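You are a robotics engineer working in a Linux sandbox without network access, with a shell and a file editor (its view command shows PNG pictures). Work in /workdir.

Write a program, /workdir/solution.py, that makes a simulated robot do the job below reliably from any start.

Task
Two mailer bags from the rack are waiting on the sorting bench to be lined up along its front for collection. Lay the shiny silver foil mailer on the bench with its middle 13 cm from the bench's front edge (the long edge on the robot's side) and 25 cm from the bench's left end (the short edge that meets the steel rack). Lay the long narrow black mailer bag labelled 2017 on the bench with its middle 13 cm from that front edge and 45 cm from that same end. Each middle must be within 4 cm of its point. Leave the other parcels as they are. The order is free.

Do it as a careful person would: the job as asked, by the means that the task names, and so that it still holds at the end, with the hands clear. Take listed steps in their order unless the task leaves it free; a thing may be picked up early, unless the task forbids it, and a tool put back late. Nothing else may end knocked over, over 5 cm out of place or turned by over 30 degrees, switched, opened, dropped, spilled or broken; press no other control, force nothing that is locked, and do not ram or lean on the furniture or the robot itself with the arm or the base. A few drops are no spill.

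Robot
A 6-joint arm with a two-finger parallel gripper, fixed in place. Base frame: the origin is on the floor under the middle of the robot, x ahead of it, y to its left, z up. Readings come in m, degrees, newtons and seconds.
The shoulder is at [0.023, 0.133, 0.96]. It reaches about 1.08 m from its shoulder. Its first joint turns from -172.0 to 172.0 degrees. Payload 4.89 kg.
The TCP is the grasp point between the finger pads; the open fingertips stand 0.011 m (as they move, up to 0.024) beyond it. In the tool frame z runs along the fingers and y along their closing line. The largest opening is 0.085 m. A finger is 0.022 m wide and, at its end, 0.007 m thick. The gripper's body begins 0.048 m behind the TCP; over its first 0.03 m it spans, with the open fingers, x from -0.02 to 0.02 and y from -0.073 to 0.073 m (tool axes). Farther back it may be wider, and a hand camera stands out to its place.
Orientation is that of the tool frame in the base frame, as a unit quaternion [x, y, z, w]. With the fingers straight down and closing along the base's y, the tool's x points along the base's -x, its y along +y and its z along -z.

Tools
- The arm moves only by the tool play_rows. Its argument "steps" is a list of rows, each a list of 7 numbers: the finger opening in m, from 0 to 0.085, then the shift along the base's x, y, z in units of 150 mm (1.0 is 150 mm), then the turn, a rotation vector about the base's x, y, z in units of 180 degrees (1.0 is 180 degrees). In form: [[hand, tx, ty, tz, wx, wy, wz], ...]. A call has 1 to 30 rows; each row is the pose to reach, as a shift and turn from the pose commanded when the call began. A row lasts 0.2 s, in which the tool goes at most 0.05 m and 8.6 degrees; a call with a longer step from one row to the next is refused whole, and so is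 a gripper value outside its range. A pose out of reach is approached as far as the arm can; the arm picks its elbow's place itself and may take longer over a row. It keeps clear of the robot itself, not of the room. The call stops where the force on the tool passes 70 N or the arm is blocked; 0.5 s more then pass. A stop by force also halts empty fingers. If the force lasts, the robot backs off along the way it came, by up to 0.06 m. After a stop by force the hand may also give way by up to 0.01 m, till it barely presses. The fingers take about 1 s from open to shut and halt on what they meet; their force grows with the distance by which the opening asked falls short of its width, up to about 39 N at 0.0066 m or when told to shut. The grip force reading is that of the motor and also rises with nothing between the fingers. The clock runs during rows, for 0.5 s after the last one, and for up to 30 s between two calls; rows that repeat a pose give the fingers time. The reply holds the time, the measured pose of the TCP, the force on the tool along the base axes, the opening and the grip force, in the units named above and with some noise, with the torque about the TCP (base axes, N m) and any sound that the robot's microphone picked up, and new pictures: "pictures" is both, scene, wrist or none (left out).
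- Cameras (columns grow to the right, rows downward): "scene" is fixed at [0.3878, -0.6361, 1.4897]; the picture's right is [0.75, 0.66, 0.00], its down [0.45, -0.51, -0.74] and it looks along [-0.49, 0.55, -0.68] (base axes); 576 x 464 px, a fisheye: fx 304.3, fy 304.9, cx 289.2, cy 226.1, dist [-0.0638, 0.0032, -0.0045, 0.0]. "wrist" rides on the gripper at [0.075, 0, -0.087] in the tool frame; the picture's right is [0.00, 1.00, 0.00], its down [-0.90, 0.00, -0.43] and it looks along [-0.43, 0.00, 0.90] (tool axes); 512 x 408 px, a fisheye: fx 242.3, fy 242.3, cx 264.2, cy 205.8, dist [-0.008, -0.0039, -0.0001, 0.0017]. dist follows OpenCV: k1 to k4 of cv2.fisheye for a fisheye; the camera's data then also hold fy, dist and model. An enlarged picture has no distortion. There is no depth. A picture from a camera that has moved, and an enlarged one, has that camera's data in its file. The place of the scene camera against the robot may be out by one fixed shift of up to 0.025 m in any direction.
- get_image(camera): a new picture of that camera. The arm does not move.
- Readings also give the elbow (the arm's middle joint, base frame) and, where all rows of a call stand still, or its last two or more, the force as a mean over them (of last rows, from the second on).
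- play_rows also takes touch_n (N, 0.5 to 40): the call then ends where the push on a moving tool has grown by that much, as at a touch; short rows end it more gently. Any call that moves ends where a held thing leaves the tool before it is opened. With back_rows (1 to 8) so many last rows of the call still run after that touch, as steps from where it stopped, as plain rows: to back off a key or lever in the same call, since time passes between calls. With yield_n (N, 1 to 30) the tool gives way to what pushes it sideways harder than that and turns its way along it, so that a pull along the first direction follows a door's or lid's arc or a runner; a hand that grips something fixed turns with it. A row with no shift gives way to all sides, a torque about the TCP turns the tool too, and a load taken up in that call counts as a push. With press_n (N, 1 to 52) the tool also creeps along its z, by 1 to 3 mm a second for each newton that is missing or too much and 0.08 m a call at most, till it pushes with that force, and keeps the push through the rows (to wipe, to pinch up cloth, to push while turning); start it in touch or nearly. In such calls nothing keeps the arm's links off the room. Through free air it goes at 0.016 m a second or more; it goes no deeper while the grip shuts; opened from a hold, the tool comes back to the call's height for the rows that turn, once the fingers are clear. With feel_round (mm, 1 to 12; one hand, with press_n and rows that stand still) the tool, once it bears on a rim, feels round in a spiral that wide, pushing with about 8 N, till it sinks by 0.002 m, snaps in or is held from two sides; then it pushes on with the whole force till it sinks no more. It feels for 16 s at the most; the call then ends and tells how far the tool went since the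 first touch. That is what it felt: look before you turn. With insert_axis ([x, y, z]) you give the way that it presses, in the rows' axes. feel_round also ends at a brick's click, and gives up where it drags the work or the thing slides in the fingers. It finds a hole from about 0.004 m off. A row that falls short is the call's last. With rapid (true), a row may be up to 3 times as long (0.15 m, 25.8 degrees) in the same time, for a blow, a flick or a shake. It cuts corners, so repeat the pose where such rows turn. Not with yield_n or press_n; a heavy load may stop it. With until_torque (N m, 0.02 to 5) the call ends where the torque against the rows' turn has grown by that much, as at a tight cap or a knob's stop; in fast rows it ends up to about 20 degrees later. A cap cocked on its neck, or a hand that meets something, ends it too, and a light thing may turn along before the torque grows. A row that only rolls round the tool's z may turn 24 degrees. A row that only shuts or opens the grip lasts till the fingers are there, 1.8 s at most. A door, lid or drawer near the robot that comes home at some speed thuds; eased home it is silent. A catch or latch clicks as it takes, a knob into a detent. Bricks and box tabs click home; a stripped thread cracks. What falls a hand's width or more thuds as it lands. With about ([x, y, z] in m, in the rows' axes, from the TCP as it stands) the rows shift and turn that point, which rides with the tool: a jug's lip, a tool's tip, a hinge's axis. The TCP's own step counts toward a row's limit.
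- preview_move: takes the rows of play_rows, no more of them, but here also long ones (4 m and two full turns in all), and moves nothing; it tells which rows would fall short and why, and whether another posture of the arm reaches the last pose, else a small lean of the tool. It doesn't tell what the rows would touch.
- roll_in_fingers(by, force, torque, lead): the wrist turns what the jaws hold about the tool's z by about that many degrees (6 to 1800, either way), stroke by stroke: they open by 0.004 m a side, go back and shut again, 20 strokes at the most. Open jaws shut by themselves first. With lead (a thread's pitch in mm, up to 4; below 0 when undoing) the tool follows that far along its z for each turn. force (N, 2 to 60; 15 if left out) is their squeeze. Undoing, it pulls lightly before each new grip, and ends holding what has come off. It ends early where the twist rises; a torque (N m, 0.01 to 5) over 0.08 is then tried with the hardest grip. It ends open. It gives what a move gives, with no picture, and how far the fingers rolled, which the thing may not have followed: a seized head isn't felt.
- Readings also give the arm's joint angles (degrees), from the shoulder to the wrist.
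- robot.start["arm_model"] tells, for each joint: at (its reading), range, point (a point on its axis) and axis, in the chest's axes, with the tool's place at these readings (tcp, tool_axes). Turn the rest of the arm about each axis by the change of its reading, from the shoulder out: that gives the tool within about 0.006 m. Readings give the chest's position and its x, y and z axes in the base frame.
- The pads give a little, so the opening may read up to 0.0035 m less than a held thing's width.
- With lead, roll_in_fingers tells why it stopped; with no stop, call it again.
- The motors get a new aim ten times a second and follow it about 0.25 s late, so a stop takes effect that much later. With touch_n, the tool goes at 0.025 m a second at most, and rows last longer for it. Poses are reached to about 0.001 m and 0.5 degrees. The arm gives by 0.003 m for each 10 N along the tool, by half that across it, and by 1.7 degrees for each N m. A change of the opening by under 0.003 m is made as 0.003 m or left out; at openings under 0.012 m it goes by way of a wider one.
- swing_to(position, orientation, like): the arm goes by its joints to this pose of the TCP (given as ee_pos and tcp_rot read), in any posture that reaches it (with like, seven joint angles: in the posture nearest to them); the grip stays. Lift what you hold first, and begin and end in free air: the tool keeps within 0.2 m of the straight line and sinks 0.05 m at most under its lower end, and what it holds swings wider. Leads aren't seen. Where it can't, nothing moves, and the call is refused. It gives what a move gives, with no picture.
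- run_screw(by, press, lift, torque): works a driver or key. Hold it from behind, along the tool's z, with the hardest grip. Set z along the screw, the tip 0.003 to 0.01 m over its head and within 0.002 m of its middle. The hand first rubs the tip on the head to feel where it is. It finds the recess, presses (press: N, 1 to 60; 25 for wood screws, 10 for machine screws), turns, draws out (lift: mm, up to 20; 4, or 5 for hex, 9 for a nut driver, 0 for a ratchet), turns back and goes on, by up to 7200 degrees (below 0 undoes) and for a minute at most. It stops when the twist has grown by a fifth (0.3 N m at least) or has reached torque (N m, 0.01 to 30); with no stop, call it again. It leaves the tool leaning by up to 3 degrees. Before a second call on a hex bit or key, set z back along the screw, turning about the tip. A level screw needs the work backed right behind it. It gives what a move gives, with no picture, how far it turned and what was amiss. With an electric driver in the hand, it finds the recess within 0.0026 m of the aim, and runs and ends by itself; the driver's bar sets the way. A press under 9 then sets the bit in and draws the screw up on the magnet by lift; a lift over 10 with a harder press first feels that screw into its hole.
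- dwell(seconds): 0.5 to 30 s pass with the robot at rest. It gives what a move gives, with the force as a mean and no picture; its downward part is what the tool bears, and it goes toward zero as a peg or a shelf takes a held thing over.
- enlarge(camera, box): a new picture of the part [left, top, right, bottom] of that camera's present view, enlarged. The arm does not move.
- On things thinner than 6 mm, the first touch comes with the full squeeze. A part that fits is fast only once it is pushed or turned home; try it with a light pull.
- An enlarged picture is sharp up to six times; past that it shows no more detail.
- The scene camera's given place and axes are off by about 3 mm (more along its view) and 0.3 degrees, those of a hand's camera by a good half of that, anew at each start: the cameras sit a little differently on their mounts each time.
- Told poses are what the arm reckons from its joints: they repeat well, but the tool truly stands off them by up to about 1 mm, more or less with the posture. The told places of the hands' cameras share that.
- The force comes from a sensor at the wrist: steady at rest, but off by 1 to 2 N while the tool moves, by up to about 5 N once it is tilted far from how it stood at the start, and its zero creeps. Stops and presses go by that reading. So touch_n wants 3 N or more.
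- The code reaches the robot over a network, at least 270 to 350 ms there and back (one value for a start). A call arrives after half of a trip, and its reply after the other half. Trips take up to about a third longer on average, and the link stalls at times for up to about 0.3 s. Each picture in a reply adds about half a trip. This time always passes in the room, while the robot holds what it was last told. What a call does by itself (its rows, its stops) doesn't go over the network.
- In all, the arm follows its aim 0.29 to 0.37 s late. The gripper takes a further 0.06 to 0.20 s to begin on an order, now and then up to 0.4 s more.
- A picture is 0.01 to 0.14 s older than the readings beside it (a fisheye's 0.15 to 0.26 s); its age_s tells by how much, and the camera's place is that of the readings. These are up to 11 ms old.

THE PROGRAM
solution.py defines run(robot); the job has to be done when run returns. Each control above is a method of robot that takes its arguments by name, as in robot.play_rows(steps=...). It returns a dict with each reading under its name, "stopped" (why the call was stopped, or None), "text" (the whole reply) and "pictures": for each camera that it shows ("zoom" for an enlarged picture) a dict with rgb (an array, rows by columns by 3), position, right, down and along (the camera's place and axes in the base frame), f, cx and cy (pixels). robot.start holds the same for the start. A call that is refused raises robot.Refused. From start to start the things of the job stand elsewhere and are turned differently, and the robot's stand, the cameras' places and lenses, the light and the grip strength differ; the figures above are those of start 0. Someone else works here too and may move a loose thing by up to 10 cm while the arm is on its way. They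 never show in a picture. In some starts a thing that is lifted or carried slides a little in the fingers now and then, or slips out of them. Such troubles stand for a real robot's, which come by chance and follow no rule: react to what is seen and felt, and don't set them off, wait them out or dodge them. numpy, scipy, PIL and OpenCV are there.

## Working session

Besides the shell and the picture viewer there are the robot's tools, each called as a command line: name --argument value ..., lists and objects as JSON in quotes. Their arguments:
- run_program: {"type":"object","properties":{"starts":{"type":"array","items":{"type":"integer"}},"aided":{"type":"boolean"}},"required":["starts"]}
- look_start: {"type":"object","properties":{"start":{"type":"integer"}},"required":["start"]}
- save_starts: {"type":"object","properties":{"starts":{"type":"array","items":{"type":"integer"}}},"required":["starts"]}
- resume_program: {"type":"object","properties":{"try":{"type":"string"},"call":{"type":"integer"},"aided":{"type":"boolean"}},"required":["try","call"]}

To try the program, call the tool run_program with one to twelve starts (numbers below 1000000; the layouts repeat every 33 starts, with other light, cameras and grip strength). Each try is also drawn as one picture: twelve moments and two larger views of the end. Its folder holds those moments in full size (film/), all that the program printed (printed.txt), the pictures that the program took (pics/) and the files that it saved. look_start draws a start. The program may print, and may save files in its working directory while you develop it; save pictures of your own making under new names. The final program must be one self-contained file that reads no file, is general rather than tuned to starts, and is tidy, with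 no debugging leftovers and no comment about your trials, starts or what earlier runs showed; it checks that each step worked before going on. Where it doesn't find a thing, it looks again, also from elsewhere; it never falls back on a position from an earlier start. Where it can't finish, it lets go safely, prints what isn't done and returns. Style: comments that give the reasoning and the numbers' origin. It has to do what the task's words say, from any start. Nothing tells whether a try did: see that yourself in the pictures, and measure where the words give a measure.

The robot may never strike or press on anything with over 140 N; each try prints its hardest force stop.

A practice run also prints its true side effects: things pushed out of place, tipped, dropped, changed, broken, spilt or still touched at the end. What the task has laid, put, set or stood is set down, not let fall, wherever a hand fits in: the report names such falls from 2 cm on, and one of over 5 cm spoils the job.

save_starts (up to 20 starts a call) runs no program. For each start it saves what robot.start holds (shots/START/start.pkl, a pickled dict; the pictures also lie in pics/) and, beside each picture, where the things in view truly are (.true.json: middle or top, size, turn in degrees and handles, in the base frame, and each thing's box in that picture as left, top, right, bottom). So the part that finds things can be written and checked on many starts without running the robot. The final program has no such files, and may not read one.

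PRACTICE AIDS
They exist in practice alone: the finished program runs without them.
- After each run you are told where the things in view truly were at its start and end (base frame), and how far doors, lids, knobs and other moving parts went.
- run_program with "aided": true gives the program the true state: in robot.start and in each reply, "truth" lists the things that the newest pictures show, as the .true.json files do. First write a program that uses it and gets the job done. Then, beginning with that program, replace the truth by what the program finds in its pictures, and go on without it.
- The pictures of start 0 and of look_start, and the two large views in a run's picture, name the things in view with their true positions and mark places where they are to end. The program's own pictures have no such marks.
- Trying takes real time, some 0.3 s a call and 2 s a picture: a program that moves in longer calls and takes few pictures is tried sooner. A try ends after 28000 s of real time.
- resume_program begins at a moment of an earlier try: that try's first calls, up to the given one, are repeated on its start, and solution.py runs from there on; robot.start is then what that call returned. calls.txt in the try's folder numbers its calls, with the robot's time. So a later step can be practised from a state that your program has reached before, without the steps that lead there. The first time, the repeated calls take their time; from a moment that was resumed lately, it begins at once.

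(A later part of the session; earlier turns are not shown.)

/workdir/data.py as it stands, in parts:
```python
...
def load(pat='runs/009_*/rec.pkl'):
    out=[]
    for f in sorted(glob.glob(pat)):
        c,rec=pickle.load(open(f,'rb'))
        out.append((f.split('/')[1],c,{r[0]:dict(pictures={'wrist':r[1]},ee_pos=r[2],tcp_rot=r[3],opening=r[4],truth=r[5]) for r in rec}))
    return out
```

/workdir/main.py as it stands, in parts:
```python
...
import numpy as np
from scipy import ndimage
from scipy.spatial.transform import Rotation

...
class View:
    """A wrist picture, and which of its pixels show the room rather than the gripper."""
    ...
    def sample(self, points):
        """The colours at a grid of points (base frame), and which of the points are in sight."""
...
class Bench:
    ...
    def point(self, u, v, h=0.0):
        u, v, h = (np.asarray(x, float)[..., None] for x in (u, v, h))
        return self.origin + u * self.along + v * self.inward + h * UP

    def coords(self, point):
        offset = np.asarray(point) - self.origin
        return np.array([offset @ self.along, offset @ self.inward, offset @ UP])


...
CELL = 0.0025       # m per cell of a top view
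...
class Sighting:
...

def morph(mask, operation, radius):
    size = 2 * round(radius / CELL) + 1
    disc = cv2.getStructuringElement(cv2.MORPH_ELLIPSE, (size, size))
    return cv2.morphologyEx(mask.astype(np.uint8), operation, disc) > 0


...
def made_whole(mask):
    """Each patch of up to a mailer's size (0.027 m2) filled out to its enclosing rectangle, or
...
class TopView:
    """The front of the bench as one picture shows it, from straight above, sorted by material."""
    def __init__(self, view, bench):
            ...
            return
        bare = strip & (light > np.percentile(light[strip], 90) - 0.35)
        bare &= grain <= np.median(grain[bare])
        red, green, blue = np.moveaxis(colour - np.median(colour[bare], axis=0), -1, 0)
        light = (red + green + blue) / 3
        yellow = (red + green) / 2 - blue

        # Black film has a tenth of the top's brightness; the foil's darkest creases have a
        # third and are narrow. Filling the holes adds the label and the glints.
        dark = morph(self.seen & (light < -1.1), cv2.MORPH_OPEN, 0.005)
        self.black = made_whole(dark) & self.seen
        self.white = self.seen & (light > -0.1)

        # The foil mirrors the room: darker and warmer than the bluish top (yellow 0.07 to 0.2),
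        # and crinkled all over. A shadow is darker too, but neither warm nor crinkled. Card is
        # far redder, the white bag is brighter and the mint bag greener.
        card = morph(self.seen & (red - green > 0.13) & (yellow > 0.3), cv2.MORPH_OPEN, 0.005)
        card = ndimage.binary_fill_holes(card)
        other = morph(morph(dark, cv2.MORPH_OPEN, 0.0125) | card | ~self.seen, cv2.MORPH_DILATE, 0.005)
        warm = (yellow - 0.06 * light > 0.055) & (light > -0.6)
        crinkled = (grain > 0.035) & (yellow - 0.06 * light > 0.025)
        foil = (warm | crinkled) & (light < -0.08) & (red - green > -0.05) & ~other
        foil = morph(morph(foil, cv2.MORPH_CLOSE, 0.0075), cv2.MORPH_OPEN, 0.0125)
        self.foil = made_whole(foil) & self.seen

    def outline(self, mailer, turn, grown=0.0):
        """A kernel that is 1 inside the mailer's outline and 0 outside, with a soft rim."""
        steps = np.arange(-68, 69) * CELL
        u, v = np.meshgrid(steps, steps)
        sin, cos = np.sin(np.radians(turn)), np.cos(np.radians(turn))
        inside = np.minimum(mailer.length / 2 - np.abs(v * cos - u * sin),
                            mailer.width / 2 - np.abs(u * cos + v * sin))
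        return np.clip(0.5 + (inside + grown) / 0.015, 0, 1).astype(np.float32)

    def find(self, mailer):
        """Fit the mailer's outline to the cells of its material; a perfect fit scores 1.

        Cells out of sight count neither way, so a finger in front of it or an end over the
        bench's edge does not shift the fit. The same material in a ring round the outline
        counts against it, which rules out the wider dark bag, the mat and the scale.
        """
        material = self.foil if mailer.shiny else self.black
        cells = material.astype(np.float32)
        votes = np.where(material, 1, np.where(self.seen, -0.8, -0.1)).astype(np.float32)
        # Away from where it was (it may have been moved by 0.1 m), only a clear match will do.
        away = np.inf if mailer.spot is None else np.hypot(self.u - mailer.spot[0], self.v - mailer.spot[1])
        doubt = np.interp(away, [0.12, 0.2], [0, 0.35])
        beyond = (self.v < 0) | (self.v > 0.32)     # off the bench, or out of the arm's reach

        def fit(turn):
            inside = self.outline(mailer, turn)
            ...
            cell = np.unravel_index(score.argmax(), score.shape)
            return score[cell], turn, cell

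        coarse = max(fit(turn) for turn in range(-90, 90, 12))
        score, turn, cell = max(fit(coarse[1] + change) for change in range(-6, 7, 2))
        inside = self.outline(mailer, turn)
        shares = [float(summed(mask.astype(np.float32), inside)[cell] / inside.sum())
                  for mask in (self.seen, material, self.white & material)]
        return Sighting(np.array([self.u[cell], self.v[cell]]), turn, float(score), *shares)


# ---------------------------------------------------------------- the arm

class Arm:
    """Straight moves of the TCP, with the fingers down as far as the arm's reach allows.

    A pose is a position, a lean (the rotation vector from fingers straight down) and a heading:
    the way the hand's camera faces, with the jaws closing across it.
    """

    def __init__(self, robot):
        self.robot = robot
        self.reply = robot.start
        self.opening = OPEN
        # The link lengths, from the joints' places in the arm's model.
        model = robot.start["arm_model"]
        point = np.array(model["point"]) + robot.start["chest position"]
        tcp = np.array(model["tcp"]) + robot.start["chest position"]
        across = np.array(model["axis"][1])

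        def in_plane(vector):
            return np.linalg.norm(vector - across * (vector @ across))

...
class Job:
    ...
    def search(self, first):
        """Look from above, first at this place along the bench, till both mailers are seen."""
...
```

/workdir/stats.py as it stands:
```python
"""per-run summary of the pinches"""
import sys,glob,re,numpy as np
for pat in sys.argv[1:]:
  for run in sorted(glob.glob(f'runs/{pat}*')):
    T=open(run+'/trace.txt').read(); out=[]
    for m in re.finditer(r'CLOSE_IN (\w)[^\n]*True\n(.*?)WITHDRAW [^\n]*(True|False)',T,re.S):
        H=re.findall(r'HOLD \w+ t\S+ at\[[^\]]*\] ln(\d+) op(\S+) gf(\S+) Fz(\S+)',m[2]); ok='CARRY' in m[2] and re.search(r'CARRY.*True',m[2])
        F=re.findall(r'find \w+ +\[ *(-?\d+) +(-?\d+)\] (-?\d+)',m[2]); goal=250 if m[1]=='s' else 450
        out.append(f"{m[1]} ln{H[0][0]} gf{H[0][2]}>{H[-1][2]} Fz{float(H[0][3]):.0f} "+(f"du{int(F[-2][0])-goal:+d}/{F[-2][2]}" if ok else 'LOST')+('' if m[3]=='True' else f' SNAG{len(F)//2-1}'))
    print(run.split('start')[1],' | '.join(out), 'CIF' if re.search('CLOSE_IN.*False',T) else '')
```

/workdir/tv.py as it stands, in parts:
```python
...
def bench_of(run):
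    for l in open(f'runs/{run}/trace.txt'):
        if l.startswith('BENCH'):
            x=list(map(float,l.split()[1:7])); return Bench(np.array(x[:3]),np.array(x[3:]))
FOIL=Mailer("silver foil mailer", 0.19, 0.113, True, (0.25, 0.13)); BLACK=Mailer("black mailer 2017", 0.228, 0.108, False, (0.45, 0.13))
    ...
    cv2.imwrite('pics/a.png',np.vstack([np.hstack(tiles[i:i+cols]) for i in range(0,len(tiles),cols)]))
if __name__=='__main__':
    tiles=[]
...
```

run_program --starts '[57,58,59,60,61,62,63,64,65,66,67,68]'

```text
start 57: the program ran to its end; ended at 104 s after 45 calls; force stops 0; side effects: none; picture: runs/016_start57/film.png
truly, at the start (base frame, m): foil mailer middle [0.884, 0.345, 0.799], turned 142.0 degrees; sorting bench front top [0.859, 0.293, 0.78], turned -45.0 degrees; mailer bag middle [0.721, 0.433, 0.805], turned 45.0 degrees
truly, at the end (base frame, m): foil mailer middle [0.435, 0.715, 0.795]; sorting bench front top [0.859, 0.293, 0.78], turned -45.0 degrees; mailer bag middle [0.581, 0.578, 0.796]; mailer bag middle [0.668, 0.833, 0.809], turned -45.0 degrees; mailer bag middle [0.828, 0.702, 0.807], turned -45.0 degrees
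truly, parts that move: flat kitchen scale tare button slides from 0 (shut) to 2 (open) mm: -0 at the start, -0 to -0 on the way, -0 at the end
The silver foil mailer lies 12.8 cm from the front edge and 25.5 cm from the left end.
The black mailer 2017 lies 13.3 cm from the front edge and 45.5 cm from the left end.

start 58: the program ran to its end; ended at 162 s after 78 calls; force stops 0; side effects: mailer was dropped, not set down; mailer bag was let fall 26 cm into its place; picture: runs/016_start58/film.png
truly, at the start (base frame, m): foil mailer middle [0.863, 0.228, 0.799], turned 45.0 degrees; sorting bench front top [0.859, 0.223, 0.78], turned -45.0 degrees; mailer bag middle [0.725, 0.343, 0.805], turned 41.0 degrees
truly, at the end (base frame, m): foil mailer middle [0.434, 0.648, 0.795]; sorting bench front top [0.859, 0.223, 0.78], turned -45.0 degrees; mailer bag middle [0.573, 0.505, 0.796]; mailer bag middle [0.668, 0.762, 0.809], turned -45.0 degrees; mailer bag middle [0.828, 0.632, 0.807], turned -45.0 degrees
The silver foil mailer lies 13.0 cm from the front edge and 25.1 cm from the left end.
The black mailer 2017 lies 12.5 cm from the front edge and 44.9 cm from the left end.

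start 59: the program ran to its end; ended at 120 s after 56 calls; force stops 0; side effects: none; picture: runs/016_start59/film.png
truly, at the start (base frame, m): foil mailer middle [0.927, 0.276, 0.799], turned -27.0 degrees; mailer bag middle [0.792, 0.433, 0.805], turned 45.0 degrees
truly, at the end (base frame, m): foil mailer middle [0.502, 0.72, 0.795]; sorting bench front top [0.93, 0.293, 0.78], turned -45.0 degrees; mailer bag middle [0.65, 0.571, 0.796]; mailer bag middle [0.739, 0.833, 0.809], turned -45.0 degrees; mailer bag middle [0.899, 0.702, 0.807], turned -45.0 degrees
truly, parts that move: flat kitchen scale tare button slides from 0 (shut) to 2 (open) mm: -0 at the start, -0 to -0 on the way, -0 at the end
The silver foil mailer lies 12.8 cm from the front edge and 24.8 cm from the left end.
The black mailer 2017 lies 12.8 cm from the front edge and 45.8 cm from the left end.

start 60: the program ran to its end; ended at 109 s after 52 calls; force stops 0; side effects: none; picture: runs/016_start60/film.png
truly, at the start (base frame, m): foil mailer middle [0.864, 0.298, 0.799], turned 45.0 degrees; sorting bench front top [0.859, 0.293, 0.78], turned -45.0 degrees; mailer bag middle [0.706, 0.44, 0.805], turned 179.0 degrees
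truly, at the end (base frame, m): foil mailer middle [0.434, 0.721, 0.795]; sorting bench front top [0.859, 0.293, 0.78], turned -45.0 degrees; mailer bag middle [0.574, 0.577, 0.796]; mailer bag middle [0.668, 0.833, 0.809], turned -45.0 degrees; mailer bag middle [0.828, 0.702, 0.807], turned -45.0 degrees
truly, parts that move: flat kitchen scale tare button slides from 0 (shut) to 2 (open) mm: -0 at the start, -0 to -0 on the way, -0 at the end
The silver foil mailer lies 13.0 cm from the front edge and 24.9 cm from the left end.
The black mailer 2017 lies 12.5 cm from the front edge and 45.1 cm from the left end.

start 61: the program ran to its end; ended at 151 s after 69 calls; force stops 0; side effects: none; picture: runs/016_start61/film.png
truly, at the start (base frame, m): foil mailer middle [0.873, 0.288, 0.799], turned -48.0 degrees; sorting bench front top [0.824, 0.258, 0.78], turned -45.0 degrees; mailer bag middle [0.686, 0.398, 0.805], turned 45.0 degrees
truly, at the end (base frame, m): foil mailer middle [0.399, 0.687, 0.796]; sorting bench front top [0.824, 0.258, 0.78], turned -45.0 degrees; mailer bag middle [0.542, 0.54, 0.796]; mailer bag middle [0.633, 0.797, 0.809], turned -45.0 degrees; mailer bag middle [0.793, 0.667, 0.807], turned -45.0 degrees
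truly, parts that move: flat kitchen scale tare button slides from 0 (shut) to 2 (open) mm: -0 at the start, -0 to -0 on the way, -0 at the end
The silver foil mailer lies 13.5 cm from the front edge and 25.0 cm from the left end.
The black mailer 2017 lies 12.8 cm from the front edge and 45.0 cm from the left end.

start 62: the program ran to its end; ended at 117 s after 54 calls; force stops 0; side effects: none; picture: runs/016_start62/film.png
truly, at the start (base frame, m): foil mailer middle [0.91, 0.268, 0.799], turned 34.0 degrees; sorting bench front top [0.894, 0.258, 0.78], turned -45.0 degrees; mailer bag middle [0.756, 0.398, 0.805], turned 45.0 degrees
truly, at the end (base frame, m): foil mailer middle [0.466, 0.682, 0.795]; sorting bench front top [0.894, 0.258, 0.78], turned -45.0 degrees; mailer bag middle [0.618, 0.541, 0.796]; mailer bag middle [0.703, 0.797, 0.809], turned -45.0 degrees; mailer bag middle [0.863, 0.667, 0.807], turned -45.0 degrees
The silver foil mailer lies 12.5 cm from the front edge and 24.7 cm from the left end.
The black mailer 2017 lies 13.3 cm from the front edge and 45.5 cm from the left end.

start 63: the program ran to its end; ended at 105 s after 47 calls; force stops 0; side effects: none; picture: runs/016_start63/film.png
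truly, at the start (base frame, m): foil mailer middle [0.864, 0.273, 0.799], turned 37.0 degrees; sorting bench front top [0.859, 0.294, 0.78], turned -45.0 degrees; mailer bag middle [0.721, 0.434, 0.805], turned 45.0 degrees
truly, at the end (base frame, m): foil mailer middle [0.438, 0.719, 0.794]; sorting bench front top [0.859, 0.294, 0.78], turned -45.0 degrees; mailer bag middle [0.589, 0.569, 0.796]; mailer bag middle [0.668, 0.833, 0.809], turned -45.0 degrees; mailer bag middle [0.828, 0.702, 0.807], turned -45.0 degrees
The silver foil mailer lies 13.3 cm from the front edge and 25.0 cm from the left end.
The black mailer 2017 lies 13.3 cm from the front edge and 46.5 cm from the left end.

start 64: the program ran to its end; ended at 163 s after 79 calls; force stops 0; side effects: none; picture: runs/016_start64/film.png
truly, at the start (base frame, m): foil mailer middle [0.912, 0.332, 0.799], turned 37.0 degrees; sorting bench front top [0.894, 0.329, 0.78], turned -45.0 degrees; mailer bag middle [0.756, 0.469, 0.805], turned 45.0 degrees
truly, at the end (base frame, m): foil mailer middle [0.473, 0.755, 0.795]; sorting bench front top [0.894, 0.329, 0.78], turned -45.0 degrees; mailer bag middle [0.619, 0.612, 0.796]; mailer bag middle [0.703, 0.868, 0.809], turned -45.0 degrees; mailer bag middle [0.863, 0.738, 0.807], turned -45.0 degrees
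The silver foil mailer lies 13.3 cm from the front edge and 25.3 cm from the left end.
The black mailer 2017 lies 13.3 cm from the front edge and 45.6 cm from the left end.

start 65: the program ran to its end; ended at 128 s after 59 calls; force stops 0; side effects: none; picture: runs/016_start65/film.png
truly, at the start (base frame, m): foil mailer middle [0.818, 0.304, 0.799], turned -41.0 degrees; sorting bench front top [0.788, 0.293, 0.78], turned -45.0 degrees; mailer bag middle [0.65, 0.433, 0.805], turned 45.0 degrees
truly, at the end (base frame, m): foil mailer middle [0.365, 0.72, 0.795]; sorting bench front top [0.788, 0.293, 0.78], turned -45.0 degrees; mailer bag middle [0.512, 0.575, 0.796]; mailer bag middle [0.598, 0.833, 0.809], turned -45.0 degrees; mailer bag middle [0.757, 0.702, 0.807], turned -45.0 degrees
truly, parts that move: flat kitchen scale tare button slides from 0 (shut) to 2 (open) mm: -0 at the start, -0 to -0 on the way, -0 at the end
The silver foil mailer lies 13.3 cm from the front edge and 25.1 cm from the left end.
The black mailer 2017 lies 13.3 cm from the front edge and 45.6 cm from the left end.

start 66: the program ran to its end; ended at 147 s after 66 calls; force stops 0; side effects: none; picture: runs/016_start66/film.png
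truly, at the start (base frame, m): foil mailer middle [0.915, 0.354, 0.799], turned 133.0 degrees; sorting bench front top [0.894, 0.329, 0.78], turned -45.0 degrees; mailer bag middle [0.756, 0.469, 0.805], turned 45.0 degrees
truly, at the end (base frame, m): foil mailer middle [0.469, 0.754, 0.795]; sorting bench front top [0.894, 0.329, 0.78], turned -45.0 degrees; mailer bag middle [0.619, 0.614, 0.796]; mailer bag middle [0.703, 0.868, 0.809], turned -45.0 degrees; mailer bag middle [0.863, 0.738, 0.807], turned -45.0 degrees
truly, parts that move: flat kitchen scale tare button slides from 0 (shut) to 2 (open) mm: -0 at the start, -0 to -0 on the way, -0 at the end
The silver foil mailer lies 13.0 cm from the front edge and 24.9 cm from the left end.
The black mailer 2017 lies 13.5 cm from the front edge and 45.4 cm from the left end.

start 67: the program ran to its end; ended at 157 s after 71 calls; force stops 0; side effects: none; picture: runs/016_start67/film.png
truly, at the start (base frame, m): foil mailer middle [0.908, 0.358, 0.799], turned 147.0 degrees; sorting bench front top [0.894, 0.329, 0.78], turned -45.0 degrees; mailer bag middle [0.756, 0.469, 0.805], turned 45.0 degrees
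truly, at the end (base frame, m): foil mailer middle [0.472, 0.753, 0.795]; sorting bench front top [0.894, 0.329, 0.78], turned -45.0 degrees; mailer bag middle [0.618, 0.616, 0.796]; mailer bag middle [0.704, 0.868, 0.809], turned -45.0 degrees; mailer bag middle [0.863, 0.737, 0.807], turned -45.0 degrees
truly, parts that move: flat kitchen scale tare button slides from 0 (shut) to 2 (open) mm: -0 at the start, -0 to -0 on the way, -0 at the end
The silver foil mailer lies 13.0 cm from the front edge and 25.1 cm from the left end.
The black mailer 2017 lies 13.8 cm from the front edge and 45.1 cm from the left end.

start 68: the program ran to its end; ended at 132 s after 63 calls; force stops 0; side effects: none; picture: runs/016_start68/film.png
truly, at the start (base frame, m): foil mailer middle [0.76, 0.307, 0.799], turned 28.0 degrees; sorting bench front top [0.788, 0.293, 0.78], turned -45.0 degrees; mailer bag middle [0.65, 0.433, 0.805], turned 45.0 degrees
truly, at the end (base frame, m): foil mailer middle [0.364, 0.719, 0.795]; sorting bench front top [0.788, 0.293, 0.78], turned -45.0 degrees; mailer bag middle [0.511, 0.577, 0.796]; mailer bag middle [0.598, 0.833, 0.809], turned -45.0 degrees; mailer bag middle [0.757, 0.702, 0.807], turned -45.0 degrees
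The silver foil mailer lies 13.0 cm from the front edge and 25.2 cm from the left end.
The black mailer 2017 lies 13.3 cm from the front edge and 45.5 cm from the left end.
```

```bash
cd /workdir && python3 stats.py 016
```

```text
57 s ln0 gf4.0>3.5 Fz6 du+3/2 | b ln0 gf6.1>3.5 Fz5 du-4/6 
58 s ln1 gf5.6>2.0 Fz6 du+2/2 | b ln1 gf15.8>16.6 Fz9 du+34/8 SNAG1 | b ln0 gf7.2>3.8 Fz4 du-6/-4 
59 s ln5 gf6.5>4.0 Fz6 du-2/2 | b ln0 gf6.7>3.4 Fz7 du+6/4 
60 s ln0 gf6.2>3.6 Fz6 du+2/2 | b ln0 gf7.0>4.2 Fz7 du+1/0 
61 s ln0 gf4.3>3.2 Fz5 du-5/-2 | b ln0 gf4.6>0.7 Fz5 LOST | b ln0 gf5.3>3.9 Fz2 du-10/2 
62 s ln8 gf5.9>3.2 Fz5 du-2/-2 | b ln0 gf7.0>4.4 Fz7 du-5/4 
63 s ln0 gf5.9>3.4 Fz6 du+2/2 | b ln0 gf7.3>4.2 Fz7 du+4/2 
64 s ln0 gf6.3>4.1 Fz6 du+1/2 | b ln0 gf7.6>4.2 Fz7 du+1/0 CIF
65 s ln0 gf7.7>2.6 Fz8 du-2/0 | b ln0 gf6.8>3.8 Fz9 du+6/2 
66 s ln4 gf3.7>4.5 Fz7 du-1/-4 | b ln1 gf4.2>1.5 Fz9 LOST | b ln1 gf7.7>3.9 Fz4 du-4/6 
67 s ln2 gf7.0>3.6 Fz6 du+0/0 SNAG1 | s ln0 gf6.8>3.7 Fz4 du+1/-2 | b ln0 gf8.3>1.8 Fz7 du-7/0 
68 s ln0 gf7.0>4.0 Fz8 du+1/4 | b ln0 gf12.2>7.7 Fz12 du+44/44 | b ln0 gf7.2>3.7 Fz3 du-2/0 
```

```bash
cd /workdir && awk '/CLOSE_IN black/{f=1} f' runs/016_start58/trace.txt | cut -c1-105 | head -32; echo; awk '/CLOSE_IN black/{f=1} f' runs/016_start68/trace.txt | cut -c1-105 | sed -n 9,19p;  echo; grep -B2 -A12 "CARRY silver" runs/016_start67/trace.txt | cut -c1-105 | head -15;  python3 - <<'E'
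import pickle,cv2,numpy as np
ims=[]
for s,n in ((58,6),(68,3)):
    L=pickle.load(open(f'runs/016_start{s}/log.pkl','rb'))
    idx=[i for i,r in enumerate(L) if r['ee_pos'][2]<0.815][1]
    for r in L[idx:idx+n+ (s==58)*0]:
        im=np.ascontiguousarray(r['pictures']['wrist']['rgb'][...,::-1]); im=(255*(im/255)**.6).astype(np.uint8); cv2.putText(im,f"{s} t{r['t']} h{r['ee_pos'][2]-.78:.3f}",(5,15),0,.5,(0,255,255)); ims.append(im)
cv2.imwrite('pics/a.png',np.vstack([np.hstack(ims[i:i+3]) for i in (0,3,6)]))
E
```

```text
CLOSE_IN black mailer 2017 True
  HOLD True t87.2 at[762 111  34   0] ln1 op23.4 gf15.8 Fz8.87  
  move  t88.5 at[760 110  51   0] ln0 op22.4 gf9.0 Fz-1.4  
  HOLD True t88.5 at[760 110  51   0] ln0 op22.4 gf9.0 Fz-1.4  
  move  t92.8 at[450 130  58   0] ln1 op23.4 gf8.4 Fz-0.7  
  HOLD True t92.8 at[450 130  58   0] ln1 op23.4 gf8.4 Fz-0.7  
  move  t94.6 at[450 129  41   0] ln0 op26.2 gf16.6 Fz-0.6  
  HOLD True t94.6 at[450 129  41   0] ln0 op26.2 gf16.6 Fz-0.6  
CARRY black mailer 2017 True
  move  t98.1 at[450 130  53   0] ln1 op84.0 gf0.0 Fz-1.4  
    find black  [477 143] 20 sc0.88 sn0.92 fl0.92 lb0.000
  move  t102.0 at[481 130  66   0] ln1 op84.7 gf0.0 Fz-1.1  
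    find black  [501 138] -26 sc0.82 sn0.86 fl0.85 lb0.021
  move  t105.6 at[450 130  53   1] ln0 op84.7 gf0.0 Fz0.0  
    find black  [484 133] 8 sc0.87 sn0.91 fl0.91 lb0.045
  move  t118.3 at[481 131  66   0] ln0 op84.7 gf0.0 Fz-0.4  
    find black  [495 145] 8 sc0.88 sn0.98 fl0.98 lb0.019
  move  t121.7 at[481 130 104   0] ln0 op84.7 gf0.0 Fz-1.2  
WITHDRAW black mailer 2017 False
  move  t123.1 at[480 130 169   0] ln0 op84.7 gf0.0 Fz-1.3  
  move  t125.1 at[350 100 300   0] ln1 op84.7 gf0.7 Fz-0.5  
    find silver [252 130] -2 sc0.90 sn1.00 fl0.95 lb0.048
    find black  [422 158] -12 sc0.31 sn1.00 fl0.64 lb0.000
  move  t128.7 at[422 158 170 -12] ln0 op84.7 gf0.1 Fz0.2  
    find black  [418 158] -12 sc0.83 sn1.00 fl0.97 lb0.067
    find silver [255 133] -2 sc0.89 sn1.00 fl0.95 lb0.060
  move  t132.6 at[418 158  75 -12] ln0 op84.7 gf0.1 Fz0.7  
    find black  [417 160] -12 sc0.92 sn1.00 fl0.98 lb0.056
  move  t137.2 at[418 158  28 -12] ln0 op84.7 gf0.5 Fz1.3  
    find black  [414 150] -12 sc0.76 sn0.82 fl0.80 lb0.010
CLOSE_IN black mailer 2017 True
  HOLD True t141.7 at[419 158  31 -12] ln0 op22.7 gf7.2 Fz4.24  

CARRY black mailer 2017 True
  move  t80.8 at[450 130  54   0] ln0 op86.1 gf0.0 Fz-2.4  
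    find black  [494 123] 44 sc0.61 sn0.93 fl0.80 lb0.000
  move  t84.8 at[481 129  67   0] ln0 op85.1 gf0.0 Fz-0.4  
    find black  [485 115] 42 sc0.82 sn0.91 fl0.86 lb0.002
  move  t88.3 at[480 129 102   0] ln0 op85.1 gf0.1 Fz-0.2  
WITHDRAW black mailer 2017 True
  move  t89.7 at[480 129 170   0] ln0 op85.1 gf0.0 Fz0.5  
  move  t91.6 at[351 100 300   0] ln0 op85.1 gf0.0 Fz0.3  
    find silver [253 130] 2 sc0.91 sn1.00 fl0.95 lb0.016
    find black  [488 123] 38 sc0.90 sn1.00 fl0.94 lb0.112

  move  t46.3 at[250 130  40   0] ln0 op20.8 gf3.6 Fz-0.2  
  HOLD True t46.3 at[250 130  40   0] ln0 op20.8 gf3.6 Fz-0.2  
CARRY silver foil mailer True
  move  t50.0 at[250 130  53   0] ln0 op85.2 gf0.0 Fz-0.2  
    find silver [248 130] -2 sc0.87 sn0.98 fl0.92 lb0.050
  move  t53.8 at[280 130  67   0] ln0 op85.2 gf0.0 Fz0.0  
    find silver [266 130] -14 sc0.85 sn0.98 fl0.91 lb0.104
  move  t57.6 at[249 130  54   0] ln0 op85.2 gf0.1 Fz-0.2  
    find silver [250 128] 0 sc0.88 sn0.98 fl0.92 lb0.052
  move  t70.3 at[280 131  67   0] ln0 op85.2 gf0.1 Fz-0.5  
    find silver [265 130] -16 sc0.82 sn0.98 fl0.89 lb0.099
  move  t74.1 at[280 130 104   0] ln0 op85.2 gf0.1 Fz-0.6  
WITHDRAW silver foil mailer False
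  move  t75.5 at[280 131 169   0] ln0 op85.2 gf0.0 Fz-0.1  
  move  t77.3 at[350  99 300   0] ln0 op85.2 gf0.0 Fz-0.5  
```

View /workdir/pics/a.png

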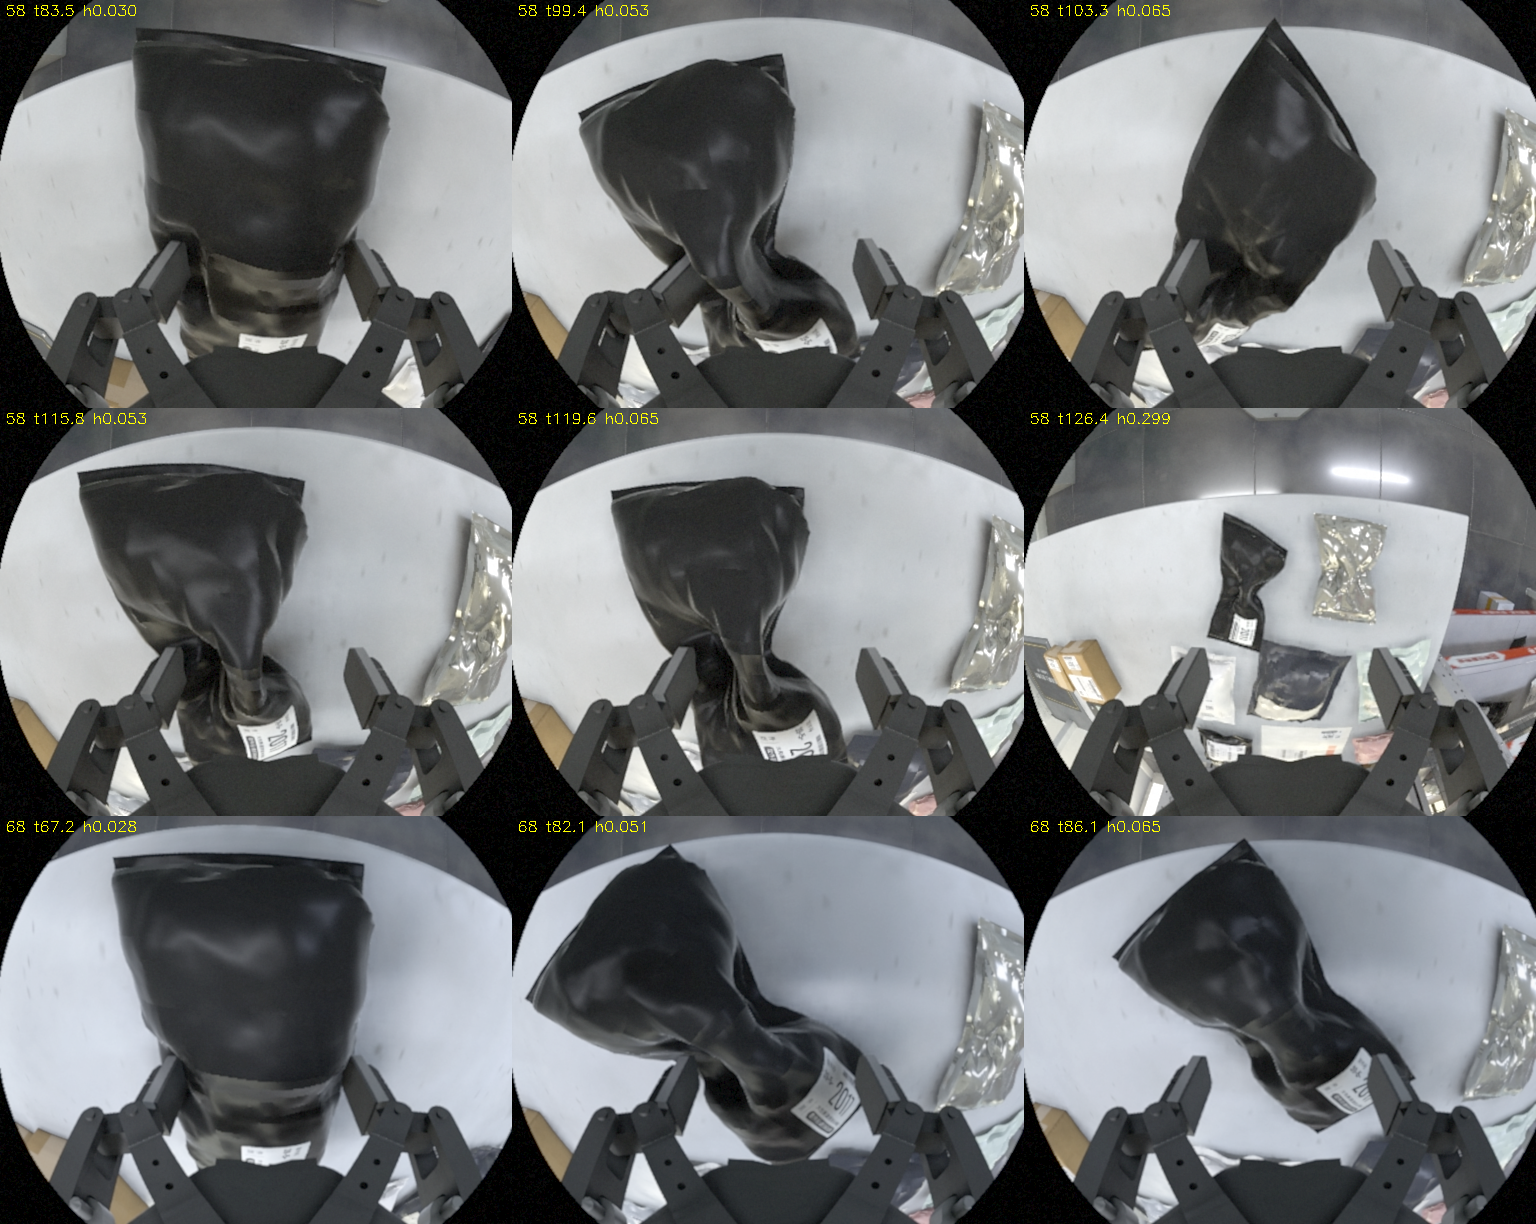

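```bash
cd /workdir && cat > t11.py <<'E'
import sys,glob,re,json,pickle,numpy as np
from scipy.spatial.transform import Rotation as R
def truth(s):
    for f in glob.glob(f'shots/{s%33}/**/*.true.json',recursive=True):
        j=json.load(open(f)); j=j if isinstance(j,list) else j.get('things',j)
        for t in j:
            if t['name']=='mailer bag' and abs(t['size'][0]-.235)<.003 : return t
rows=[]
for pat in sys.argv[1:]:
  for run in sorted(glob.glob(f'runs/{pat}*')):
    s=int(run.split('start')[1]); t=truth(s)
    T=open(run+('/trace.txt' if pat!='010' else '/printed.txt')).read()
    m=re.search(r'CLOSE_IN black[^\n]*True\n  HOLD \w+ t(\S+) .*?gf(\S+) Fz(\S+)',T)
    if not m or t is None: continue
    L=pickle.load(open(run+'/log.pkl','rb')); r=[r for r in L if r['t']<float(m[1])][-1]
    tool=R.from_quat(r['tcp_rot']); d=np.array(r['ee_pos'])-t['centre']; y=np.radians(t['yaw']); ax=np.array([np.cos(y),np.sin(y),0]); ac=np.cross(ax,[0,0,1])
    h=tool.apply([-1,0,0]); sg=np.sign(h@ax)
    if np.hypot(*d[:2])>.03: off='   moved     '
    else: off=f'al{d@ax*1000:+4.0f} ac{d@ac*1000:+4.0f} sg{sg:+.0f} yaw{np.degrees(np.arcsin(np.cross(ax*sg,h)[2])):+3.0f}'
    rows.append((float(m[2]),f"{run[5:]:12} gf{m[2]:>5} {off} h{(r['ee_pos'][2]-.78)*1000:.0f} touch: op{r['opening']*1000:.1f} gf{r['grasp_force']} F{np.round(tool.inv().apply(r['mean force']),1)} Tx{tool.inv().apply(r['torque'])[0]:.2f}"))
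for _,l in sorted(rows)[::-1]: print(l)
E
python3 t11.py 010 014 015 016; for s in 61 66; do grep -B7 "CARRY black.*False" runs/016_start$s/trace.txt | cut -c1-130; done; grep -B12 "CLOSE_IN.*False" runs/016_start64/trace.txt | cut -c1-100
```

```text
015_start45  gf 18.9 al  -4 ac  -7 sg+1 yaw +4 h25 touch: op85.6 gf1.8 F[-0.5 -0.5 -7. ] Tx0.25
015_start48  gf 16.6 al  -7 ac  -8 sg+1 yaw +4 h26 touch: op86.1 gf1.5 F[ 0.1 -0.1 -6.5] Tx0.09
016_start58  gf 15.8    moved      h30 touch: op86.1 gf1.1 F[-1.2  0.8 -5.2] Tx0.25
010_start4   gf 15.3 al  -5 ac  -6 sg+1 yaw +4 h25 touch: op85.5 gf0.3 F[-0.8 -0.1 -7.6] Tx0.49
015_start52  gf 15.1 al -10 ac  -7 sg+1 yaw +5 h26 touch: op86.1 gf3.2 F[-0.9 -0.6 -7.5] Tx0.06
014_start39  gf 12.4 al  +2 ac  -2 sg+1 yaw +1 h21 touch: op87.2 gf3.0 F[ 0.  -0.1 -7.5] Tx0.03
016_start68  gf 12.2 al  -3 ac  -7 sg+1 yaw +5 h28 touch: op85.6 gf0.6 F[-0.8 -0.3 -7.7] Tx0.12
014_start35  gf 11.5 al  -4 ac  -2 sg+1 yaw +2 h19 touch: op87.7 gf2.5 F[ 0.   0.3 -7.8] Tx0.00
014_start34  gf 11.0 al  -5 ac  -5 sg+1 yaw +4 h23 touch: op86.0 gf1.9 F[ 0.3  0.6 -5.8] Tx-0.00
014_start42  gf 10.9 al  +3 ac  -2 sg-1 yaw +2 h21 touch: op87.7 gf2.4 F[-0.3  0.6 -7. ] Tx0.10
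014_start38  gf 10.9 al  -4 ac  -6 sg+1 yaw +4 h21 touch: op86.0 gf0.8 F[ 0.8 -0.  -5.8] Tx-0.03
015_start53  gf 10.8 al  -3 ac  +0 sg+1 yaw +2 h22 touch: op86.0 gf1.3 F[ 0.3 -0.1 -5.4] Tx-0.09
010_start9   gf 10.5    moved      h23 touch: op86.4 gf2.9 F[ 0.4  0.7 -6.2] Tx0.02
015_start50  gf 10.0 al  -1 ac  -1 sg+1 yaw +2 h22 touch: op87.3 gf3.4 F[ 0.1  0.6 -7.3] Tx0.02
014_start37  gf  9.8 al  -5 ac  -4 sg+1 yaw +4 h21 touch: op87.3 gf2.8 F[ 0.6  0.2 -7.3] Tx0.04
015_start56  gf  9.5 al  -8 ac  -3 sg+1 yaw +4 h22 touch: op86.1 gf2.5 F[-0.3 -0.3 -6.6] Tx0.03
015_start51  gf  9.5 al  -5 ac  -2 sg+1 yaw +0 h24 touch: op86.4 gf2.4 F[ 0.1  0.1 -5.8] Tx-0.03
014_start44  gf  9.3 al  +1 ac  -4 sg-1 yaw +1 h21 touch: op87.6 gf2.5 F[ 0.   0.1 -7.1] Tx-0.00
010_start27  gf  9.2 al +18 ac  +8 sg-1 yaw +8 h23 touch: op86.8 gf2.4 F[-0.4 -0.6 -6.1] Tx-0.09
015_start49  gf  8.9 al  -4 ac  +1 sg+1 yaw -0 h21 touch: op86.5 gf2.0 F[-0.5  0.3 -6.3] Tx-0.13
015_start47  gf  8.9 al  -2 ac  -2 sg+1 yaw +2 h25 touch: op86.1 gf1.8 F[ 0.   0.3 -5.8] Tx0.03
016_start67  gf  8.3 al  -6 ac  -3 sg+1 yaw +4 h28 touch: op85.6 gf1.3 F[-0.  -0.5 -4.8] Tx-0.01
014_start40  gf  7.8 al  +1 ac  -2 sg-1 yaw +1 h23 touch: op86.7 gf2.5 F[-0.3  0.2 -6.3] Tx0.01
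015_start54  gf  7.7 al  -4 ac  -4 sg+1 yaw +3 h25 touch: op86.1 gf0.5 F[ 1.1  0.4 -5.7] Tx0.03
016_start64  gf  7.6    moved      h31 touch: op85.7 gf0.4 F[ 0.2  0.3 -4.7] Tx-0.04
016_start63  gf  7.3 al  -6 ac  -4 sg+1 yaw +2 h29 touch: op85.7 gf0.9 F[ 0.   0.2 -4.8] Tx0.02
016_start62  gf  7.0 al  -3 ac  -2 sg+1 yaw +2 h31 touch: op85.6 gf0.6 F[ 0.  -1.2 -5.3] Tx-0.19
016_start60  gf  7.0    moved      h31 touch: op85.5 gf0.6 F[-0.7  0.3 -4.5] Tx-0.02
015_start55  gf  6.9 al  -2 ac  +2 sg+1 yaw +0 h25 touch: op85.7 gf0.8 F[-0.1  0.4 -5.4] Tx-0.08
016_start65  gf  6.8 al  -0 ac  -2 sg+1 yaw +0 h27 touch: op86.0 gf1.4 F[ 0.3  0.3 -5. ] Tx0.06
016_start59  gf  6.7 al  -3 ac  -2 sg+1 yaw +2 h28 touch: op85.6 gf1.6 F[ 0.5 -0.2 -5.5] Tx-0.02
015_start46  gf  6.7 al  -8 ac  -4 sg+1 yaw +4 h25 touch: op86.1 gf2.0 F[-0.1 -0.5 -6.7] Tx-0.10
016_start57  gf  6.1 al  -2 ac  -0 sg+1 yaw +1 h29 touch: op85.1 gf0.8 F[ 0.9 -0.9 -3.2] Tx-0.13
016_start61  gf  4.6 al  -2 ac  +0 sg+1 yaw +0 h30 touch: op85.8 gf1.2 F[-0.3 -0.3 -3.4] Tx-0.05
016_start66  gf  4.2 al  -2 ac  -2 sg+1 yaw +0 h27 touch: op86.4 gf1.8 F[ 0.2  0.2 -5.6] Tx0.00
    find black  [646 123] 4 sc0.85 sn0.97 fl0.91 lb0.044
  move  t77.2 at[653 130  29   0] ln0 op85.8 gf0.9 Fz3.6  
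    find black  [646 125] 2 sc0.72 sn0.79 fl0.77 lb0.000
CLOSE_IN black mailer 2017 True
  HOLD True t82.7 at[653 130  30   0] ln0 op22.1 gf4.6 Fz5.27  
  move  t84.3 at[653 130  55   0] ln0 op25.0 gf0.7 Fz-1.6  
  HOLD False t84.3 at[653 130  55   0] ln0 op25.0 gf0.7 Fz-1.6  
CARRY black mailer 2017 False
    find black  [651 125] 0 sc0.76 sn0.82 fl0.80 lb0.017
CLOSE_IN black mailer 2017 True
  HOLD True t84.0 at[653 128  33   0] ln1 op21.6 gf4.2 Fz8.56  
  move  t85.6 at[652 127  53   0] ln0 op21.2 gf3.0 Fz-1.2  
  HOLD True t85.6 at[652 127  53   0] ln0 op21.2 gf3.0 Fz-1.2  
  move  t89.0 at[450 130  58   0] ln0 op20.8 gf1.5 Fz-0.7  
  HOLD False t89.0 at[450 130  58   0] ln0 op20.8 gf1.5 Fz-0.7  
CARRY black mailer 2017 False
  move  t76.1 at[712 115  75   0] ln0 op85.3 gf0.0 Fz0.3  
    find black  [708 103] 4 sc0.85 sn0.91 fl0.88 lb0.050
  move  t80.9 at[713 116  29   0] ln0 op85.3 gf0.3 Fz5.1  
    find black  [712  83] 0 sc0.70 sn0.75 fl0.74 lb0.005
  move  t84.5 at[713 115 168   0] ln0 op85.3 gf0.1 Fz0.4  
  move  t85.7 at[713 115 171   0] ln0 op85.3 gf0.0 Fz0.3  
    find black  [711 115] 2 sc0.90 sn0.96 fl0.93 lb0.065
    find silver [226 160] -86 sc0.14 sn0.31 fl0.24 lb0.005
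  move  t89.7 at[711 115  75   2] ln0 op85.3 gf0.0 Fz0.9  
    find black  [707 103] 4 sc0.85 sn0.91 fl0.88 lb0.050
  move  t94.5 at[711 115  30   2] ln0 op85.3 gf0.5 Fz4.5  
    find black  [710  83] 0 sc0.70 sn0.75 fl0.74 lb0.003
CLOSE_IN black mailer 2017 False
```

```bash
cd /workdir && awk '$2>94 && $2<100' runs/016_start58/calls.txt; python3 - <<'E'
s=open('main.py').read()
s=s.replace('''        self.black = made_whole(dark) & self.seen
''','')
s=s.replace('''        self.foil = made_whole(foil) & self.seen
''','''        self.black, self.foil = dark, foil
''')
s=s.replace('''        # third and are narrow. Filling the holes adds the label and the glints.
''','''        # third and are narrow.
''')
s=s.replace('''        material = self.foil if mailer.shiny else self.black
''','''        material = made_whole(self.foil if mailer.shiny else self.black) & self.seen
''')
s=s.replace('''        return Sighting(np.array([self.u[cell], self.v[cell]]), turn, float(score), *shares)
''','''        return Sighting(np.array([self.u[cell], self.v[cell]]), turn, float(score), *shares)

    def centre_line(self, mailer):
        """The mailer's spot and turn, set right by the midpoints between its two long edges.

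        The label cuts into one corner and skews the outline's fit by up to 8 mm. A finger that
        lands that much higher on the bag's flank digs in and stays caught. The middle 0.11 m
        of the bag are free of the label.
        """
        across, along = axes(mailer.turn)
        x, y = np.arange(-0.075, 0.0751, 0.001), np.arange(-0.055, 0.0551, 0.005)
        points = mailer.spot + x[None, :, None] * across + y[:, None, None] * along
        cols, rows = np.moveaxis((points - (self.u[0, 0], self.v[0, 0])) / CELL, -1, 0).astype(np.float32)
        material, seen = (cv2.remap(mask.astype(np.float32), cols, rows, cv2.INTER_LINEAR) > 0.5
                          for mask in (self.foil if mailer.shiny else self.black, self.seen))
        # A row counts if the bag is all in sight, with something else at both ends of it.
        first, last = material.argmax(axis=1), len(x) - 1 - material[:, ::-1].argmax(axis=1)
        good = [row for row in range(len(y))
                if 1 < first[row] and last[row] < len(x) - 2 and seen[row, first[row] - 2:last[row] + 3].all()]
        if len(good) < 0.7 * len(y):
            return mailer.spot, mailer.turn
        slope, offset = stats.theilslopes((x[first] + x[last])[good] / 2, y[good], method="joint")[:2]
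        return mailer.spot + offset * across, mailer.turn - np.degrees(slope)
''')
s=s.replace('from scipy import ndimage\n','from scipy import ndimage, stats\n')
s=s.replace('''def morph(mask, operation, radius):''','''def axes(turn):
    """Unit vectors (u, v) across and along a thing that is turned by so many degrees from v."""
    sin, cos = np.sin(np.radians(turn)), np.cos(np.radians(turn))
    return np.array([[cos, sin], [-sin, cos]])


def morph(mask, operation, radius):''')
s=s.replace('''        u, v = np.meshgrid(steps, steps)
        sin, cos = np.sin(np.radians(turn)), np.cos(np.radians(turn))
        inside = np.minimum(mailer.length / 2 - np.abs(v * cos - u * sin),
                            mailer.width / 2 - np.abs(u * cos + v * sin))
''','''        offsets = np.abs(np.dstack(np.meshgrid(steps, steps)) @ axes(turn).T)
        inside = (np.array([mailer.width, mailer.length]) / 2 - offsets).min(axis=2)
''')
open('main.py','w').write(s)
E
cat > t12.py <<'E'
import sys,glob,re,json,pickle,copy,numpy as np
from main import *
from tv import bench_of,FOIL,BLACK
from multiprocessing import Pool
def truth(s,size):
    for f in glob.glob(f'shots/{s%33}/**/*.true.json',recursive=True):
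        j=json.load(open(f)); j=j if isinstance(j,list) else j.get('things',j)
        for t in j:
            if 'mailer' in t['name'] and abs(t['size'][0]-size)<.003 and t['size'][1]<.125: return t
def one(run):
    s=int(run.split('start')[1]); b=bench_of(run[5:]); L=pickle.load(open(run+'/log.pkl','rb')); out=[]
    for m0,size in ((FOIL,.2),(BLACK,.235)):
        t=truth(s,size)
        if t is None: continue
        c=b.coords(t['centre'])[:2]; yaw=t['yaw']-b.facing
        for r in L[3:]:
            p=b.coords(r['ee_pos'])
            if abs(p[2]-.17)<.01 and np.linalg.norm(p[:2]-c)<.03:
                m=copy.copy(m0); m.spot=c; top=TopView(View(r),b); f=top.find(m)
                if np.linalg.norm(f.spot-c)>.03: break
                m.spot,m.turn=f.spot,f.turn; sp,tu=top.centre_line(m); A=axes(yaw); w=lambda a:(a+90)%180-90
                out.append((m0.shiny,s,*(A@(f.spot-c)*1000),w(f.turn-yaw),(A@(sp-c)*1000)[0],w(tu-yaw),sp is f.spot)); break
    return out
if __name__=='__main__':
    R=np.array([x for o in Pool(4).map(one,sorted(glob.glob('runs/01[456]*'))) for x in o],float)
    np.set_printoptions(precision=1,suppress=True,linewidth=200)
    for k in (1,0):
        X=R[R[:,0]==k]; print('foil' if k else 'black',len(X),'unrefined',X[:,7].sum())
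        for n,c in (('fit across',2),('along',3),('turn',4),('line across',5),('turn',6)): print(f'  {n:12} mean {X[:,c].mean():.1f} sd {X[:,c].std():.1f} min {X[:,c].min():.1f} max {X[:,c].max():.1f}')
E
python3 t12.py; cat > solution.py <<'E'
import numpy as np
def run(robot):
    robot.play_rows(steps=[[0.085,0,0,0,0,0,0]]*2)
    r=robot.play_rows(steps=[[0.085,0,0,0.013/0.15,0,0,0]]*3)
    print([(lambda r:(r['t'],r['mean force'][2]))(robot.dwell(seconds=6)) for i in range(20)])
    r=robot.play_rows(steps=[[0.085,0,0,0.02/0.15,0,0,0]]*3,pictures='wrist')
E
```

```text
45 94.6 s play_rows
46 96.7 s play_rows
47 98.1 s play_rows
48 99.4 s play_rows
foil 36 unrefined 0.0
  fit across   mean 1.1 sd 2.6 min -3.3 max 9.1
  along        mean -1.3 sd 3.1 min -6.3 max 7.1
  turn         mean -3.3 sd 1.5 min -8.1 max 0.1
  line across  mean 1.8 sd 2.2 min -3.1 max 6.4
  turn         mean -2.4 sd 1.0 min -5.2 max -0.8
black 32 unrefined 0.0
  fit across   mean -3.2 sd 2.9 min -8.9 max 3.0
  along        mean -3.1 sd 3.2 min -10.1 max 4.2
  turn         mean 2.0 sd 1.5 min -0.1 max 4.2
  line across  mean -4.0 sd 1.5 min -6.5 max -0.2
  turn         mean 0.8 sd 0.3 min 0.1 max 1.5
```

```bash
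cd /workdir && cat > t13.py <<'E'
from t12 import *
R=np.array([x for o in Pool(4).map(one,sorted(glob.glob('runs/01[456]*'))) for x in o],float)
print([(int(r[1]),round(truth(int(r[1]),.235)['yaw']),round(r[5],1)) for r in R if not r[0]])
tiles=[]
for run in ('015_start45','015_start55','014_start42','014_start44'):
    s=int(run.split('start')[1]); b=bench_of(run); L=pickle.load(open('runs/'+run+'/log.pkl','rb')); t=truth(s,.235); c=b.coords(t['centre'])[:2]; A=axes(t['yaw']-b.facing)
    for r in L[3:]:
        p=b.coords(r['ee_pos'])
        if abs(p[2]-.17)<.01 and np.linalg.norm(p[:2]-c)<.03:
            x,y=np.meshgrid(np.arange(-.09,.09,.0005),np.arange(.14,-.14,-.0005)); P=c+x[...,None]*A[0]+y[...,None]*A[1]
            im,_=View(r).sample(b.point(P[...,0],P[...,1],.015)); im=np.ascontiguousarray((255*(im/255)**.55).astype(np.uint8)[...,::-1])
            cv2.rectangle(im,(180-117,280-235),(180+117,280+235),(0,255,0)); cv2.drawMarker(im,(180,280),(0,255,0)); tiles.append(im); break
cv2.imwrite('pics/a.png',np.hstack(tiles))
E
python3 t13.py
```

```text
[(34, 45, np.float64(-4.0)), (35, 45, np.float64(-4.4)), (37, 45, np.float64(-4.1)), (38, 45, np.float64(-5.2)), (39, 45, np.float64(-3.5)), (40, 140, np.float64(-4.8)), (42, 143, np.float64(-3.9)), (44, 138, np.float64(-5.0)), (45, 45, np.float64(-5.7)), (46, 45, np.float64(-2.9)), (47, 45, np.float64(-3.2)), (48, 45, np.float64(-5.2)), (49, 45, np.float64(-1.5)), (50, 45, np.float64(-4.1)), (51, 45, np.float64(-6.5)), (52, 45, np.float64(-5.3)), (53, 45, np.float64(-2.2)), (54, 90, np.float64(-5.4)), (55, 45, np.float64(-1.9)), (56, 45, np.float64(-1.5)), (57, 45, np.float64(-4.3)), (58, 41, np.float64(-6.0)), (59, 45, np.float64(-3.2)), (60, 179, np.float64(-5.0)), (61, 45, np.float64(-3.1)), (62, 45, np.float64(-2.6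)), (63, 45, np.float64(-4.6)), (64, 45, np.float64(-0.2)), (65, 45, np.float64(-3.8)), (66, 45, np.float64(-5.7)), (67, 45, np.float64(-3.0)), (68, 45, np.float64(-5.0))]
```

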